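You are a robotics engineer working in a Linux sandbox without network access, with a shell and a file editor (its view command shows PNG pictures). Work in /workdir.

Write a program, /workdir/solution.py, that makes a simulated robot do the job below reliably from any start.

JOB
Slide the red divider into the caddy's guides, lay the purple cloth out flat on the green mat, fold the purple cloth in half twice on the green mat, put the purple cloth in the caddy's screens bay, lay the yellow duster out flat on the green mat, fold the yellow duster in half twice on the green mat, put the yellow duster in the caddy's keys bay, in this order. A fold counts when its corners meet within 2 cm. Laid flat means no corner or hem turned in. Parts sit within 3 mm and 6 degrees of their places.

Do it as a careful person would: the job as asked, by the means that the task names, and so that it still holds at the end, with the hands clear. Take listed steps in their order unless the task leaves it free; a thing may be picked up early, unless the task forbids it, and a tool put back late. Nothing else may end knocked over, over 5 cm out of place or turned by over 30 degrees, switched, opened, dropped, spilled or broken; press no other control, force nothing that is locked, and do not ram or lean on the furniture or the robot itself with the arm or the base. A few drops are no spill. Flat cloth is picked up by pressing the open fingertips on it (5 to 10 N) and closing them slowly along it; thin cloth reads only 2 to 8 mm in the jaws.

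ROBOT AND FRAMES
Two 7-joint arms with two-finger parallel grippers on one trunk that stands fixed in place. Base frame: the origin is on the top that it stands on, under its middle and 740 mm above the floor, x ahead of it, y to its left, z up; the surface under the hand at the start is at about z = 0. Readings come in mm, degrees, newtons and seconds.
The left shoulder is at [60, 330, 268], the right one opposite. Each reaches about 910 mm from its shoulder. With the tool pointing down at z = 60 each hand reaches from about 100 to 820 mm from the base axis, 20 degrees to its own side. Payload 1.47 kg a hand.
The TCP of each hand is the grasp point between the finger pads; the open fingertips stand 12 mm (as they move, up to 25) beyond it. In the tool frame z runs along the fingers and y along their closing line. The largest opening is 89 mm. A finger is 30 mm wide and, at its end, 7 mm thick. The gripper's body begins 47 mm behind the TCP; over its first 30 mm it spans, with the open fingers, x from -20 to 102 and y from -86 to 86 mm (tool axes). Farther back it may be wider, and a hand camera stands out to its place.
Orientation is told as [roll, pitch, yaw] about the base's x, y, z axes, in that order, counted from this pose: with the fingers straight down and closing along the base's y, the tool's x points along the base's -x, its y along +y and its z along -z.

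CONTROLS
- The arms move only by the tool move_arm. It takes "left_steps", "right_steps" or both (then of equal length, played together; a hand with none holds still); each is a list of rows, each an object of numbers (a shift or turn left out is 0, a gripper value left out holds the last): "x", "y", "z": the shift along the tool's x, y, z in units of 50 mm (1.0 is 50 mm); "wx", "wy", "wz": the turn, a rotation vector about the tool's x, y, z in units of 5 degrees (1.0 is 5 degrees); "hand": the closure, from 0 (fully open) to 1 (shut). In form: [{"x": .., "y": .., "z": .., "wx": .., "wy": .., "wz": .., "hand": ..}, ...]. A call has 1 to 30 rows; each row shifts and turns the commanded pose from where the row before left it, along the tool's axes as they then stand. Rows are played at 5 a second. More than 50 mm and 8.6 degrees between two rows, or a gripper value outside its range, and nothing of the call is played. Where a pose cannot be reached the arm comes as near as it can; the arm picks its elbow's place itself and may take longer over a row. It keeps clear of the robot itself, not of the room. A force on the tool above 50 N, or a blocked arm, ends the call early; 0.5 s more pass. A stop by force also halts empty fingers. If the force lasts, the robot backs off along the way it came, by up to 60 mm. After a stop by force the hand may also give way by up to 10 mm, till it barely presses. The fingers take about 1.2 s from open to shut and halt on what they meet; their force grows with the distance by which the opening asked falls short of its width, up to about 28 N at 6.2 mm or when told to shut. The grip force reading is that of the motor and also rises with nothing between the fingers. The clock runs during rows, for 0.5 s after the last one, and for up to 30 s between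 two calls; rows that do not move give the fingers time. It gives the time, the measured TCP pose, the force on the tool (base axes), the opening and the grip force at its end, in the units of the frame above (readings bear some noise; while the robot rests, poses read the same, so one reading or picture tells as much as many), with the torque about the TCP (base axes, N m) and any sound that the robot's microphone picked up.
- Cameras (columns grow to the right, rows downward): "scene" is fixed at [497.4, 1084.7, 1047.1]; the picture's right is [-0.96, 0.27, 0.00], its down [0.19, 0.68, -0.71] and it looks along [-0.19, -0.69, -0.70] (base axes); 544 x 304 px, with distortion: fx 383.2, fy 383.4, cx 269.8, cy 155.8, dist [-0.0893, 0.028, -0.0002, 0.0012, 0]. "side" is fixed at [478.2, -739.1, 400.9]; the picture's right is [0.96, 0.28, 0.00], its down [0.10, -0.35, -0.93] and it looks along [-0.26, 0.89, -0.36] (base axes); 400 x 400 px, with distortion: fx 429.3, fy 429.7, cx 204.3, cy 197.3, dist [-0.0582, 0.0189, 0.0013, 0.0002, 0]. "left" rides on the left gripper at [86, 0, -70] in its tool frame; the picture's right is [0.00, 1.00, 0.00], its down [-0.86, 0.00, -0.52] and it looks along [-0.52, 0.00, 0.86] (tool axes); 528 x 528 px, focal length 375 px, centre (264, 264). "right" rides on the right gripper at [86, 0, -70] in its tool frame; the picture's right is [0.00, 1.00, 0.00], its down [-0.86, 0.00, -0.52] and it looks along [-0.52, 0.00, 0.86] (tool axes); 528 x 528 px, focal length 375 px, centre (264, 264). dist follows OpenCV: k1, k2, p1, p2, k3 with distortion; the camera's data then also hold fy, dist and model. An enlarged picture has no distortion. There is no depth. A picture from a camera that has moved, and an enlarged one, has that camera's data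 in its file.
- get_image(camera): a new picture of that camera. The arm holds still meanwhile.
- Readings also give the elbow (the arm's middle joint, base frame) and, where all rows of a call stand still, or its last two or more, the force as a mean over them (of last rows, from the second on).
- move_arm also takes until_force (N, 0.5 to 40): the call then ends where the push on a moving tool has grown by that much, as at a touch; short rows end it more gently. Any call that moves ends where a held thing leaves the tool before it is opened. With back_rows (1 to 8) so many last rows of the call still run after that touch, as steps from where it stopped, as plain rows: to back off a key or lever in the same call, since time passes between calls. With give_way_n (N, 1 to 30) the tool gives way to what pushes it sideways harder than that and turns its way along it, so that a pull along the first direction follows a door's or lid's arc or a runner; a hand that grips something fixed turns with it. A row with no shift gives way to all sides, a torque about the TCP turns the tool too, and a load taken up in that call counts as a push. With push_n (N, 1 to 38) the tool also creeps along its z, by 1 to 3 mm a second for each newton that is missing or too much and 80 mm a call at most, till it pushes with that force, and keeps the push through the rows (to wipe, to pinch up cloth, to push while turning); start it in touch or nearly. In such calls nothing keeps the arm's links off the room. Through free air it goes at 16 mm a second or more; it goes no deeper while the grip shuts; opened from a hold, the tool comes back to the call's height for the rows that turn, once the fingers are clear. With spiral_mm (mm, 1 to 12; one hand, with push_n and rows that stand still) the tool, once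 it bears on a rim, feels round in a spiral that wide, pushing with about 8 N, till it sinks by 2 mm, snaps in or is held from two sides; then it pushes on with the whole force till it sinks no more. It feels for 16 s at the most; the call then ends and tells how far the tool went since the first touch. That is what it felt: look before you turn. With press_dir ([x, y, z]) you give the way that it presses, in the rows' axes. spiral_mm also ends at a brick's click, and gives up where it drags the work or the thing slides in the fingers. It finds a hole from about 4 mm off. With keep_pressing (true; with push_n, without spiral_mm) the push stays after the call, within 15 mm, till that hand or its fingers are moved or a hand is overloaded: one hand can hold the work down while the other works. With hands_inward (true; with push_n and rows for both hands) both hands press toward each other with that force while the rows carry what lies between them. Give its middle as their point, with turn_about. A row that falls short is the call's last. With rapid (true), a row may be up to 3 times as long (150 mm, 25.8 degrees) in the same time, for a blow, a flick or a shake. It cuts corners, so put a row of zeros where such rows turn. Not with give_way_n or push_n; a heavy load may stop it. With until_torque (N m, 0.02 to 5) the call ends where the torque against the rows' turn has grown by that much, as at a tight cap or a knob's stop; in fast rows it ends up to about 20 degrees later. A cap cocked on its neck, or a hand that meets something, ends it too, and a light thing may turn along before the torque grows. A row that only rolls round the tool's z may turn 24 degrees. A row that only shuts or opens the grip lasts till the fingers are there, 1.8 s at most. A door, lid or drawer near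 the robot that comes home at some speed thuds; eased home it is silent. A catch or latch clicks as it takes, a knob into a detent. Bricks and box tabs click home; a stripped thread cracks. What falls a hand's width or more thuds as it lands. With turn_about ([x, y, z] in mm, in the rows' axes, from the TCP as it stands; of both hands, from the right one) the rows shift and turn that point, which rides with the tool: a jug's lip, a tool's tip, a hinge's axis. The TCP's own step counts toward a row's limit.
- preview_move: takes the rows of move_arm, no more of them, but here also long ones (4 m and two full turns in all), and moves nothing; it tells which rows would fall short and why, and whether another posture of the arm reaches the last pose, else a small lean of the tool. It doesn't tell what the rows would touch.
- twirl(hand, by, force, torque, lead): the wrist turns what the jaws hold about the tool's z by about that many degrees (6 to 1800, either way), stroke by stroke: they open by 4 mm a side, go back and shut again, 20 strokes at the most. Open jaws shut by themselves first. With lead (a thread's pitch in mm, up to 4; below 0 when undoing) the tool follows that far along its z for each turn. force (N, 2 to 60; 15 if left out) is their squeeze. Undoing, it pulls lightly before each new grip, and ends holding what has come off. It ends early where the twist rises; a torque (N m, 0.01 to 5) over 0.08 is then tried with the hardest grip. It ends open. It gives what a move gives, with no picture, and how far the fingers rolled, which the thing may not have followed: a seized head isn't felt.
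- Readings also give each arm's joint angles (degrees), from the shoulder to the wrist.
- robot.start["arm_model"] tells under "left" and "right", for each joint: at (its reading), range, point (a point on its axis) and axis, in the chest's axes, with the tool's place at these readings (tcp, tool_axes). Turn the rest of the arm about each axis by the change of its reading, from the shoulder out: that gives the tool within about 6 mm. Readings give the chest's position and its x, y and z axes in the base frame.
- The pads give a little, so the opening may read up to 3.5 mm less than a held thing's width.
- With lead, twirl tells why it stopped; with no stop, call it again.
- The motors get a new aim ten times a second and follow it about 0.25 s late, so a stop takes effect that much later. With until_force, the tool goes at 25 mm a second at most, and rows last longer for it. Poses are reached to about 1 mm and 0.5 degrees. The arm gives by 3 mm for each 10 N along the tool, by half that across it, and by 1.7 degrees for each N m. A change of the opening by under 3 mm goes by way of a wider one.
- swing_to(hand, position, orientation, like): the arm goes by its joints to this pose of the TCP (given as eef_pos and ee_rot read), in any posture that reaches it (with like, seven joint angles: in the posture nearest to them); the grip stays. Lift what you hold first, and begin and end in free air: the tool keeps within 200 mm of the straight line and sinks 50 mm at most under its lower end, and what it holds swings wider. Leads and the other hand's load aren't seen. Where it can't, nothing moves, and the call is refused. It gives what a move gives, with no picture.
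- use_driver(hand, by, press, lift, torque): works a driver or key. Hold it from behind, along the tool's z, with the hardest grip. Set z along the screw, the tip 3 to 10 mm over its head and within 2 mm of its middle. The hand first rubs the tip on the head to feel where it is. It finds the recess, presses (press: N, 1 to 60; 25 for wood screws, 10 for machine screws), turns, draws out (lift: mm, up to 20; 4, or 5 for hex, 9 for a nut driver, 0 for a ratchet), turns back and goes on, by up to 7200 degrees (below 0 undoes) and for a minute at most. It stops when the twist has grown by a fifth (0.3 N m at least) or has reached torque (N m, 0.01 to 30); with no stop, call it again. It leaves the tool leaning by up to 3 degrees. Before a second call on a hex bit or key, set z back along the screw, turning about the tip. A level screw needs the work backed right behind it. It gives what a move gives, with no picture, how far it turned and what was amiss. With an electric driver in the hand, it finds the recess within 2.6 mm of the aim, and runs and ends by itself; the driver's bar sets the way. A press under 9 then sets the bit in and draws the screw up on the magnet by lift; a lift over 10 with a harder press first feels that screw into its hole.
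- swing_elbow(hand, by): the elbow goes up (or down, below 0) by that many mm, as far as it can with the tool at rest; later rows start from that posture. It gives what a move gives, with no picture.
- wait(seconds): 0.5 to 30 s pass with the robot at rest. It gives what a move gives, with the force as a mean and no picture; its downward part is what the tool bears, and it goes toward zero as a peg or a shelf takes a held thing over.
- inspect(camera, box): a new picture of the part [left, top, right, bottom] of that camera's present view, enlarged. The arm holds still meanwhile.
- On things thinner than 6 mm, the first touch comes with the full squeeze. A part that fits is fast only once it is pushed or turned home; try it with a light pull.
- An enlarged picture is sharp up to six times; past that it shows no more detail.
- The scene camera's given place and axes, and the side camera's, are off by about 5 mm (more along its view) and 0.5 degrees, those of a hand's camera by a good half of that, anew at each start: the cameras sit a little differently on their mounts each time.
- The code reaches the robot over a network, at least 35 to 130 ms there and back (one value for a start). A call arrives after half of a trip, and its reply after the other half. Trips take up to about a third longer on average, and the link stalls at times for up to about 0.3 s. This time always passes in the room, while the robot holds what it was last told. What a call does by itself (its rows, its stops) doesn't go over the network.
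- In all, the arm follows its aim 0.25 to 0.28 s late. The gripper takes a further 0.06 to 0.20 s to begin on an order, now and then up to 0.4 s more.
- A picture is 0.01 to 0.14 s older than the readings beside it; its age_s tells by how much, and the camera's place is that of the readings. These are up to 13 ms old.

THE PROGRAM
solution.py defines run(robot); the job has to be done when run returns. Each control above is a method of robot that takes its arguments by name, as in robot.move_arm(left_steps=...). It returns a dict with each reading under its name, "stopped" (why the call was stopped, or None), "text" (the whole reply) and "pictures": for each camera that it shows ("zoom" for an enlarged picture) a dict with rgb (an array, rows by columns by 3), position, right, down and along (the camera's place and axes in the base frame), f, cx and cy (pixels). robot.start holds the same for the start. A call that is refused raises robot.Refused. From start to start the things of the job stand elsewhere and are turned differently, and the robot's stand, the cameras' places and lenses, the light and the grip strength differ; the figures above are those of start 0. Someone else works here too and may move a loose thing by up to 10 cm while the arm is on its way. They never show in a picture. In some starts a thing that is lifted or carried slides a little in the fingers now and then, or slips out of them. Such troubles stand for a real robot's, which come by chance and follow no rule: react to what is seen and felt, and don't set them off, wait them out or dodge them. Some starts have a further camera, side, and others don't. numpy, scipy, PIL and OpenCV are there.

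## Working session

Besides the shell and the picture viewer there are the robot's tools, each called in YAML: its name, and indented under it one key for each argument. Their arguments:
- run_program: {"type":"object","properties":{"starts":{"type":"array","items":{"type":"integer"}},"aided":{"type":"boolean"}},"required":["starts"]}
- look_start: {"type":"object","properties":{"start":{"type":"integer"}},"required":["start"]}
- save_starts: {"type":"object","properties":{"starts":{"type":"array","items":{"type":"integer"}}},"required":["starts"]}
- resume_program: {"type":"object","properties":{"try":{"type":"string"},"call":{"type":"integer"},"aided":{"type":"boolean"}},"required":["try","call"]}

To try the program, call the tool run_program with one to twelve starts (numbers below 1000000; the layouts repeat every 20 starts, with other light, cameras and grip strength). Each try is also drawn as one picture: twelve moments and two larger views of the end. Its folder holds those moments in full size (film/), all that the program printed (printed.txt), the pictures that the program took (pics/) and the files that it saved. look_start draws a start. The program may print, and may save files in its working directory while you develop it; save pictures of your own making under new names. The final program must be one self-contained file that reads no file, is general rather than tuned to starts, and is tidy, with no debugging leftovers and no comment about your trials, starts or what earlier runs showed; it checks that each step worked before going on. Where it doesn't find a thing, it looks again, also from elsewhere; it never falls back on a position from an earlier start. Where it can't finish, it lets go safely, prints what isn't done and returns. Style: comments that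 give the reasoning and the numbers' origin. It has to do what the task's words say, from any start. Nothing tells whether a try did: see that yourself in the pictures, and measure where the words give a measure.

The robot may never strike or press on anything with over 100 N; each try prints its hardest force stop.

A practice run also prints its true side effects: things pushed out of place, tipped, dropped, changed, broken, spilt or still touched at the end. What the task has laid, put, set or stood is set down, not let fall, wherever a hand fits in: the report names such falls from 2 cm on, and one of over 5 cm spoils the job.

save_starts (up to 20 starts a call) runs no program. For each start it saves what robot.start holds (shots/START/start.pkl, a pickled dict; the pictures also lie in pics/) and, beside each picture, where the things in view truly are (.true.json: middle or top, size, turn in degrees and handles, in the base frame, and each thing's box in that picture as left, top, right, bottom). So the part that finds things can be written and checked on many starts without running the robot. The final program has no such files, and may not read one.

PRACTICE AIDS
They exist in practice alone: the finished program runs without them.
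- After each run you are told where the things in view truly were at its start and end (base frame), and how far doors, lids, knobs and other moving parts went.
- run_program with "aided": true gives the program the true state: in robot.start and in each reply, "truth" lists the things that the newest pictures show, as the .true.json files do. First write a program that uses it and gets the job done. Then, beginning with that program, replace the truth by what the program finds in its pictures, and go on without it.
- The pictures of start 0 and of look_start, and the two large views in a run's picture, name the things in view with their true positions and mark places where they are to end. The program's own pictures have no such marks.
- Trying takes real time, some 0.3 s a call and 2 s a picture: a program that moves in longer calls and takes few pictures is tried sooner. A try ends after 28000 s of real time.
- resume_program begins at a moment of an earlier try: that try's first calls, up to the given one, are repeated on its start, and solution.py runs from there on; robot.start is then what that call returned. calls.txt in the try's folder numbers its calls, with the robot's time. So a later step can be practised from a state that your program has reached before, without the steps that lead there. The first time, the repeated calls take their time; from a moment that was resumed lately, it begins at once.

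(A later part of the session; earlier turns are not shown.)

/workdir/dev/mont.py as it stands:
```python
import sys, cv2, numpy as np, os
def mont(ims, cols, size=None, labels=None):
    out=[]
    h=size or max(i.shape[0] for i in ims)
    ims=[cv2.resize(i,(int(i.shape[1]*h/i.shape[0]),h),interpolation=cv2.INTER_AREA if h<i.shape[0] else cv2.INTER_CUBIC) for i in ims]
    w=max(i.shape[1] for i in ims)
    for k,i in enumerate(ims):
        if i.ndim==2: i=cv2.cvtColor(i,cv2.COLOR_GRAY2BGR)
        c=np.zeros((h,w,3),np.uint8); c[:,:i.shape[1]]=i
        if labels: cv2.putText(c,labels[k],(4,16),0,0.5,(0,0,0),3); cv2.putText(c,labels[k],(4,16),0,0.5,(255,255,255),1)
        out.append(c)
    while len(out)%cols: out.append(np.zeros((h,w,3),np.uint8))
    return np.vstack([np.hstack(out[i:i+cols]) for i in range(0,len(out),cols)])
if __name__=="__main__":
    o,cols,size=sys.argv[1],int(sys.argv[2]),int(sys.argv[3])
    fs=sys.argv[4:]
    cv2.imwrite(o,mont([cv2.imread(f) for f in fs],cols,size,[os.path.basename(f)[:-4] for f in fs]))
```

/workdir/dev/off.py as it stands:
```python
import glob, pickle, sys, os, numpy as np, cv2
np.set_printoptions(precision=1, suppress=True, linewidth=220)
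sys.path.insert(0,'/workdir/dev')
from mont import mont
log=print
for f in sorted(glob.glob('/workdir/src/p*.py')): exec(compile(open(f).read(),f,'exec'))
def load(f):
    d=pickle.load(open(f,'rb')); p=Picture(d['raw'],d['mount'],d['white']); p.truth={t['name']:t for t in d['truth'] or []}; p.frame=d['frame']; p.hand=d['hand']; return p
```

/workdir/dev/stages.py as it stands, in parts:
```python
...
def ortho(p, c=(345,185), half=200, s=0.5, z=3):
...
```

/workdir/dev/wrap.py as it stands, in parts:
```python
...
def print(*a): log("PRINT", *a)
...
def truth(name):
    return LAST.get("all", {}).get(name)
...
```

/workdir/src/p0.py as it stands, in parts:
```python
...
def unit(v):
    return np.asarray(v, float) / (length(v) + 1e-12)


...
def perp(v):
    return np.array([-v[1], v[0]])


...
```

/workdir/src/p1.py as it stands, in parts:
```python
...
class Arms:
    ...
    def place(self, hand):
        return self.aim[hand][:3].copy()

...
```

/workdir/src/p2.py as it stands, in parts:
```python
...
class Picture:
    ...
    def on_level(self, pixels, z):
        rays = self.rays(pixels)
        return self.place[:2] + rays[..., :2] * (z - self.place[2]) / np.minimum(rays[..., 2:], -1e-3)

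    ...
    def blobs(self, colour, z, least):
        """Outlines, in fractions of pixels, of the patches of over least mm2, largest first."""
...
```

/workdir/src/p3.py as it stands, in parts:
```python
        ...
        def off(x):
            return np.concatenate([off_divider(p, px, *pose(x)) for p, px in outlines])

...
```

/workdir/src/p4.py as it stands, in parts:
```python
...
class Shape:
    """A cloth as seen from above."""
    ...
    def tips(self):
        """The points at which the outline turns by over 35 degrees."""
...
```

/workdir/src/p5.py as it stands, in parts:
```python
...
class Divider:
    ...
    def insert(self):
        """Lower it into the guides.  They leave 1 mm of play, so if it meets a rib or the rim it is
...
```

```bash
cd /workdir && python3 dev/sum.py 028 | cut -c1-330; cat dev/stages.py dev/res.py
```

```text
20 C f-1.26 f-1.22 s p p p p p p s p p p p p p s p p p p p p s p | D !#230 S329 S244 FLAT sh i i F1:9 i F2:18 AGAIN D !#318 x S134 x S310 x !#362 x S218 sh x x S217 i i FLAT sh x i i F1:14 i F2:21 AGAIN D x S190 S134 sh x !#519 x !#526 S224 i i i FLAT sh x i i F1:12 AGAIN D x !#604 !#607 S163 !#618 x !#624 x S243 i FLAT sh x x x
21 C s p p | D !#86 S203 !#95 x !#98 x !#101 x S206 i i i sh !#148 x S236 i i FLAT sh x !#184 !#185 x !#190 i i F1:11 AGAIN D !#239 S317 S152 !#278 x S319 !#297 x !#304 S345 !#307 S221 S241 i i i sh x S221 i i i sh x x S215 FLAT sh !#435 x i i F1:16 AGAIN D S195 x S221 sh i sh S233 FLAT sh !#545 i i F1:181 AGAIN D x S305 !#602 S
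22 C s p | D !#72 x x !#84 x !#96 S195 x S241 S232 i !#137 i sh S245 !#158 sh !#180 S202 S285 !#206 x x S233 i i FLAT sh x i i F1:12 i F2:23 AGAIN D x S258 S231 i sh S262 !#350 sh FLAT sh !#368 i i F1:1 i F2:22 AGAIN D S253 S151 sh !#455 x S145 S152 sh S152 !#495 sh x x S345 x S224 i i x S150 !#599 x !#606 S141 !#620 x S201 !#63
23 C s p p p p p p | D !#111 x x !#123 !#127 S324 !#140 x S161 sh S249 i i FLAT sh !#195 i i F1:134 AGAIN D x !#236 x !#243 S207 x x S237 !#280 x x S149 x !#312 S185 x S234 S241 FLAT sh x i i F1:159 AGAIN D x !#408 x S317 S345 D x x S326 S240 FLAT sh !#498 !#499 i i F1:234 AGAIN D !#523 x x S259 !#561 x !#567 x S287 S252 S231 i 
24 C s p | D S317 x x S221 i i i sh S248 !#134 sh FLAT sh i i F1:4 AGAIN D D !#228 x S345 x x !#259 x !#270 x !#276 x S341 S245 i i FLAT sh x i i F1:9 AGAIN D x !#375 D S290 !#411 x S202 i sh x !#442 S220 i i i FLAT sh !#477 x !#483 x i i F1:16 i F2:19 ST:17 | D S340 S239 i i FLAT sh !#599 i i F1:170 AGAIN D x S345 S232 sh S235 
25 C f0.4 s p | D !#73 x !#79 S301 x S221 sh !#118 x x S213 i i sh S229 sh S254 FLAT sh i i F1:11 i F2:29 ST:35 | D !#263 x !#269 x S345 !#290 x S136 !#299 !#302 !#303 sh x x !#336 !#337 S136 !#338 S236 i i i FLAT sh x !#390 i i F1:203 AGAIN D x !#434 S331 x S203 sh S221 sh i i i x S246 i i FLAT sh x i i F1:6 i F2:58 AGAIN D x S
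26 C s p | D x x S204 S242 i i sh sh S262 FLAT sh x i i F1:10 AGAIN D !#200 S293 x S246 x x S255 !#255 x !#261 x S228 sh S187 !#295 x !#298 x !#301 x !#311 x !#314 x !#317 x !#327 x !#330 x !#333 x !#343 x !#346 x !#349 x !#359 x !#362 x !#365 x !#375 x !#378 x !#381 x !#391 x !#394 x !#397 x !#407 x !#410 x !#413 x (the purple 
27 C s p | D !#70 x !#79 S234 x x x x x x x x x S287 S222 sh S258 !#201 sh !#218 x S345 !#237 x S240 FLAT sh i i F1:34 AGAIN D !#297 x S268 S312 x x S207 sh S245 i sh S232 i FLAT sh x x i i F1:8 AGAIN D x x S338 x S200 S257 FLAT sh i i F1:4 LEFT i AGAIN D D D x x D D D D x x D D x x D D x x D x x D x x D x x (the purple cloth do
28 C s p p | D !#86 x x S298 x !#115 x S249 FLAT sh !#145 i i F1:13 i F2:26 AGAIN D !#184 x x !#209 x S122 x S139 sh S182 sh S228 FLAT sh !#299 i i F1:107 AGAIN D S313 x x S206 i sh sh S233 i i sh !#417 S252 !#422 sh S340 x !#458 x x x S340 x S244 !#503 x S321 S229 i (the purple cloth does not lie flat) T2353
29 C s p p p p p p s p p p p p p s p p p p p p | D !#180 x S345 x S246 !#220 x x !#234 x !#245 x x S234 sh i i i i sh S215 i i FLAT sh x i i F1:7 i F2:25 AGAIN D !#387 x S279 !#406 x x S226 sh !#435 S237 i i FLAT sh !#463 i i F1:13 i F2:17 ST:34 AGAIN D x S100 !#552 x S118 !#561 S222 !#587 x !#594 S345 x !#616 S142 !#618 !#631 x
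30 C s p p p p p p s p p p p p p s p p p p p p s p p p p p p s p p p p p p s p p p p p p s p p p p p p | D !#390 x !#396 !#399 S249 !#413 x !#419 x !#425 x S152 !#453 x x S238 !#478 x S233 sh S250 FLAT sh !#517 x i i F1:4 i F2:49 AGAIN D !#579 x !#585 x !#591 S277 !#603 x !#609 x S345 x S222 !#647 x !#651 S223 FLAT sh i i F1:10 
31 C s p | D !#70 x !#76 !#77 x !#85 S241 !#98 x S204 x S138 sh S249 i i FLAT sh !#172 AGAIN D x !#205 S199 S172 x x x S282 S127 !#282 x x S286 !#305 !#306 x S151 sh S231 i sh !#355 S235 FLAT sh i i F1:17 LEFT i AGAIN D x x D x x D D D x x D D x x D D x x D x x D D D D (the purple cloth does not lie flat) T1892
exec(open('/workdir/dev/off.py').read())
import re
def ortho(p, c=(345,185), half=200, s=0.5, z=3):
    n=int(2*half*s); u=(np.arange(n)+.5)/s-half
    Y,X=np.meshgrid(c[1]-u,c[0]-u)
    uv=p.pixels(np.dstack([X,Y,np.full_like(X,z)])).astype(np.float32)-.5
    im=cv2.remap(np.ascontiguousarray(p.raw["rgb"][:,:,::-1]),uv[...,0],uv[...,1],cv2.INTER_LINEAR)
    im=cv2.convertScaleAbs(im,alpha=min(1.8,235/np.percentile(im,99)))
    for t in p.truth.values():
        for i,k in enumerate(t.get("own_corners",[])):
            u,v=int((c[1]-k[1]+half)*s),int((c[0]-k[0]+half)*s)
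            cv2.circle(im,(u,v),2,(0,0,255),-1); cv2.putText(im,"%d"%i,(u+3,v),0,0.35,(255,255,255),1)
    return im
if __name__=="__main__":
    s=float(sys.argv[1]); cols=int(sys.argv[2]); ims=[];L=[]
    for d in sys.argv[3:]:
        d,_,sl=d.partition(':')
        txt=open(d+'/log.txt').read()
        ks=re.findall(r"SHAPE (k\d+)",txt) or re.findall(r"TRUTH (k\d+).*\nSHAPE",txt)
        if sl: ks=eval("ks[%s]"%sl)
        for k in ks:
            p=load(d+'/'+k+'.pkl'); c=p.place[:2] if abs(p.place[1]-185)>150 else (345,185)
            ims.append(ortho(p,c,s=s)); L.append(d.split('start')[1]+' '+k)
        while len(ims)%cols and not os.environ.get('PACK'): ims.append(ims[0]*0); L.append('')
    cv2.imwrite('/workdir/tmp/m.png',mont(ims,cols,None,L))
def resumed(robot, run, k):
    d = {}
    import glob
    B = Bench(robot); B.mat = Rect(np.array([320., 190]), 0., np.array([336., 336]))
    B.caddy = Rect(np.array([330., -165]), 0., CADDY_SIZE); B.stand = Rect(np.array([270., -27]), 0., np.array([120., 44]))
    for h in HANDS: B.eyes.mount[h] = np.array(MOUNT[h])
    return B
```

```bash
cd /workdir && python3 dev/stages.py 0.55 8 runs/028_start20:0:4 runs/028_start24:0:4 runs/028_start25:0:4 runs/028_start28:0:4 runs/028_start22:0:4 runs/028_start26:0:4 2>&1 | tail -3; PACK=1 python3 dev/stages.py 0.55 8 runs/028_start20:0:4 runs/028_start24:0:4 runs/028_start25:0:4 runs/028_start28:0:4 runs/028_start22:0:4 runs/028_start26:0:4 runs/028_start21:0:4 runs/028_start23:0:4 runs/028_start27:0:4 runs/028_start29:0:4
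```

```text
(no output)
```

View /workdir/tmp/m.png

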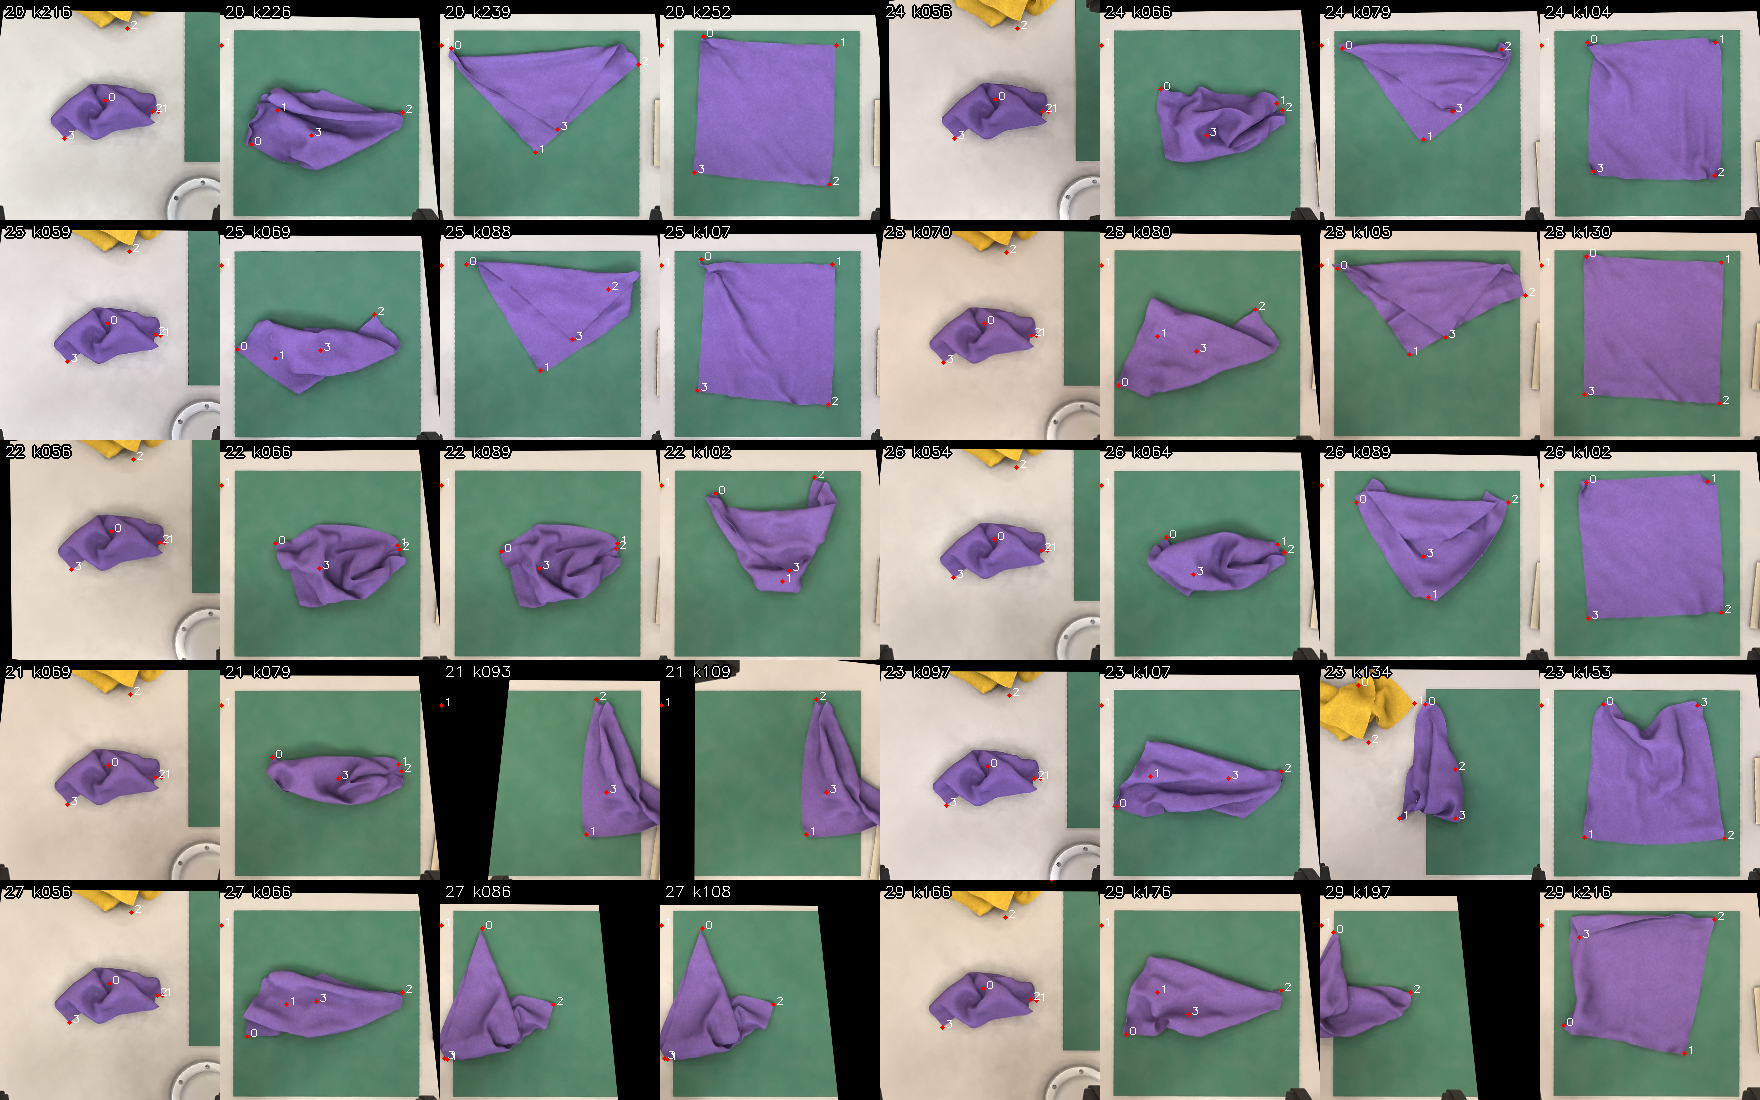

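```bash
cd /workdir && cat dev/off.py; cat > tmp/dv.py <<'E'
exec(open('/workdir/dev/off.py').read())
import re
ims=[];L=[]
for d in sorted(glob.glob('/workdir/runs/028_*')):
    t=open(d+'/log.txt').read()
    for m in list(re.finditer(r"TRUTH (k\d+) (\[.*?\]) (\S+) (\S+)\n  guide (\S+) (\[.*?\])",t))[:1]:
        p=load(d+'/'+m.group(1)+'.pkl'); raw=pickle.load(open(d+'/'+m.group(1)+'.pkl','rb'))
        pos,ax=raw['frame']; out=unit(ax[:2,0])
        top=119-52+40
        b=p.blobs("red",top,30)[0]
        e=(p.on_level(b,top)-pos[:2])@np.array([out,perp(out)]).T
        e6=e[e[:,0]>e[:,0].max()-6]
        c=np.array(eval(m.group(2)))
        pr=re.findall(r"PROBE (\S+) (\S+) (\S+)",t)
        print(d[-2:],'end %.1f thick %.1f mid %.1f'%(e[:,0].max(),np.ptp(e6[:,1]),(e6[:,1].min()+e6[:,1].max())/2),'truth along %.1f dz %.1f'%((c[:2]-pos[:2])@out,c[2]-pos[2]),m.group(3),m.group(4),'guide',m.group(6),'out',out.round(1),[x[2] for x in pr[:7]])
        ims.append(np.ascontiguousarray(p.raw['rgb'][:,:,::-1]));L.append(d[-2:])
cv2.imwrite('/workdir/tmp/m.png',mont(ims,6,280,L))
E
python3 tmp/dv.py
```

```text
import glob, pickle, sys, os, numpy as np, cv2
np.set_printoptions(precision=1, suppress=True, linewidth=220)
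sys.path.insert(0,'/workdir/dev')
from mont import mont
log=print
for f in sorted(glob.glob('/workdir/src/p*.py')): exec(compile(open(f).read(),f,'exec'))
def load(f):
    d=pickle.load(open(f,'rb')); p=Picture(d['raw'],d['mount'],d['white']); p.truth={t['name']:t for t in d['truth'] or []}; p.frame=d['frame']; p.hand=d['hand']; return p
20 end 88.8 thick 3.9 mid 0.4 truth along 1.5 dz -22.9 89.0 0 guide [329.2 -82.9] out [0. 1.] ['43.8', '43.7', '43.1', '42.3', '40.9', '40.7', '41.2']
21 end 88.1 thick 4.4 mid -0.8 truth along 0.7 dz -23.9 90.0 0 guide [330.8 -82.8] out [0. 1.] ['45.9', '5.0']
22 end 83.0 thick 3.9 mid 0.0 truth along -2.3 dz -24.0 90.0 1 guide [329.8 -83.3] out [0. 1.] ['5.0']
23 end 86.0 thick 4.1 mid -1.0 truth along -1.3 dz -21.7 90.0 0 guide [330.7 -82.2] out [0. 1.] ['42.8', '43.3', '43.1', '42.2', '42.2', '4.0']
24 end 85.0 thick 3.9 mid -0.6 truth along -0.3 dz -23.8 90.0 0 guide [330.3 -83.1] out [-0.  1.] ['4.3']
25 end 85.5 thick 3.9 mid 0.3 truth along 0.6 dz -23.6 90.0 0 guide [329.4 -84.1] out [-0.  1.] ['5.3']
26 end 87.0 thick 4.0 mid -0.2 truth along 0.3 dz -24.8 90.0 0 guide [329.7 -82.7] out [-0.  1.] ['5.5']
27 end 86.8 thick 3.9 mid 0.6 truth along 0.5 dz -23.2 90.0 0 guide [329.1 -81.8] out [-0.  1.] ['4.4']
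28 end 87.1 thick 3.8 mid -0.6 truth along 0.2 dz -25.9 90.0 0 guide [330.6 -82.5] out [0. 1.] ['47.9', '7.7']
29 end 87.5 thick 4.5 mid 0.7 truth along -0.1 dz -25.5 90.0 1 guide [329.3 -82. ] out [0. 1.] ['47.2', '46.7', '46.5', '46.4', '47.3', '46.3', '46.7']
30 end 86.5 thick 3.9 mid -0.9 truth along -1.3 dz -24.0 90.0 0 guide [330.7 -82. ] out [-0.  1.] ['45.7', '45.0', '43.9', '43.9', '43.6', '43.6', '42.7']
31 end 84.6 thick 4.0 mid -0.1 truth along -1.8 dz -23.6 90.0 1 guide [330.  -82.2] out [0. 1.] ['4.7']
```

View /workdir/tmp/m.png

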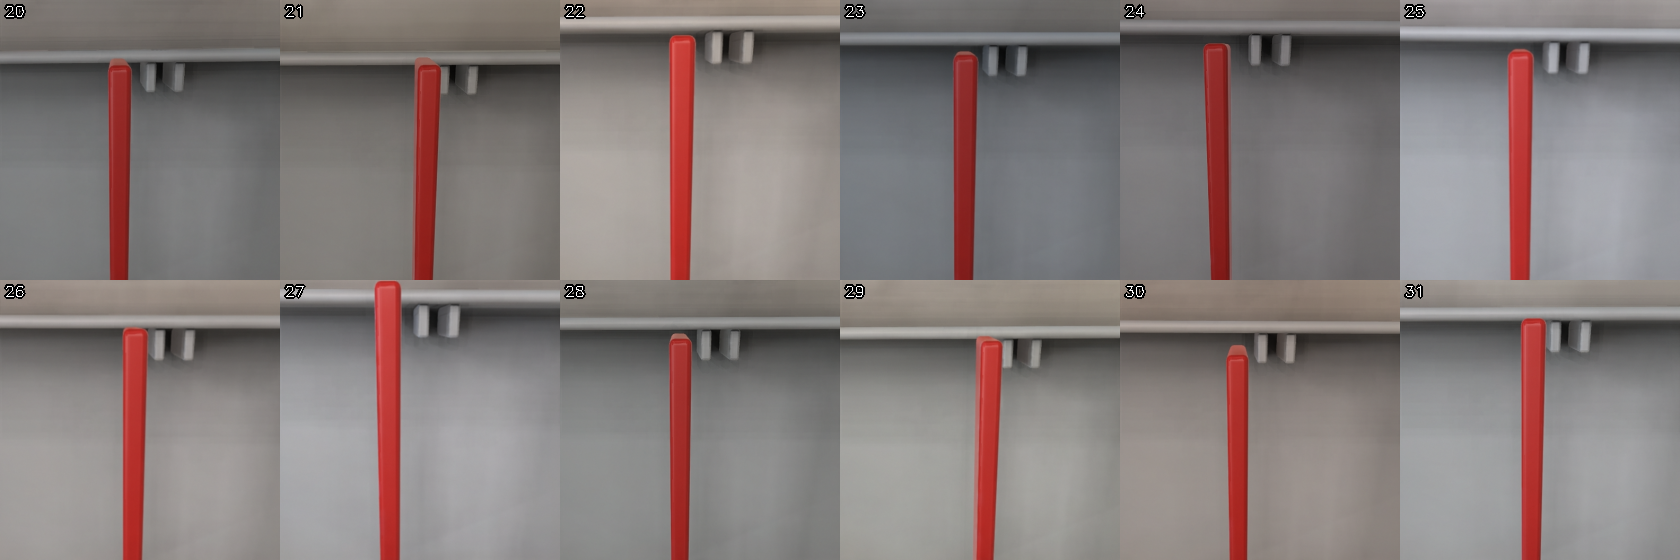

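```bash
cd /workdir && cat > tmp/hp.py <<'E'
import sys; sys.path.insert(0,'/workdir/dev')
from stages import *
ims=[];L=[]
for run,col in (("028_start24","purple"),("028_start24","yellow"),("028_start25","yellow")):
    d='/workdir/runs/'+run; t=open(d+'/log.txt').read()
    if col=="yellow": t=t[t.index("DONE spread"):]
    k=re.findall(r"SHAPE (k\d+)",t)[0]
    p=load(d+'/'+k+'.pkl'); s=Shape(p,p.blobs(col,4.5,4000)[0],4.5)
    im=ortho(p,s.middle,125,2.2,4.5)
    for tp in s.tips():
        u,v=int((s.middle[1]-tp.place[1]+125)*2.2),int((s.middle[0]-tp.place[0]+125)*2.2)
        cv2.circle(im,(u,v),4,(255,0,0),1); cv2.putText(im,"%d"%tp.turn,(u+5,v+12),0,0.45,(0,0,0),1)
    print(p.truth[[n for n in p.truth if n.startswith(col)][0]]["own_corners"], s.middle)
    ims.append(im);L.append(k)
cv2.imwrite('/workdir/tmp/m.png',mont(ims,3,None,L))
E
python3 tmp/hp.py
```

```text
[[263.0, 506.0, 1.0], [242.0, 410.0, 1.0], [242.0, 420.0, 2.0], [193.0, 580.0, 1.0]] [241.  504.6]
[[497.0, 483.0, 1.0], [462.0, 375.0, 1.0], [393.0, 466.0, 38.0], [493.0, 584.0, 1.0]] [460.4 492.3]
[[497.0, 484.0, 1.0], [463.0, 382.0, 1.0], [393.0, 466.0, 38.0], [493.0, 584.0, 1.0]] [459.2 494.2]
```

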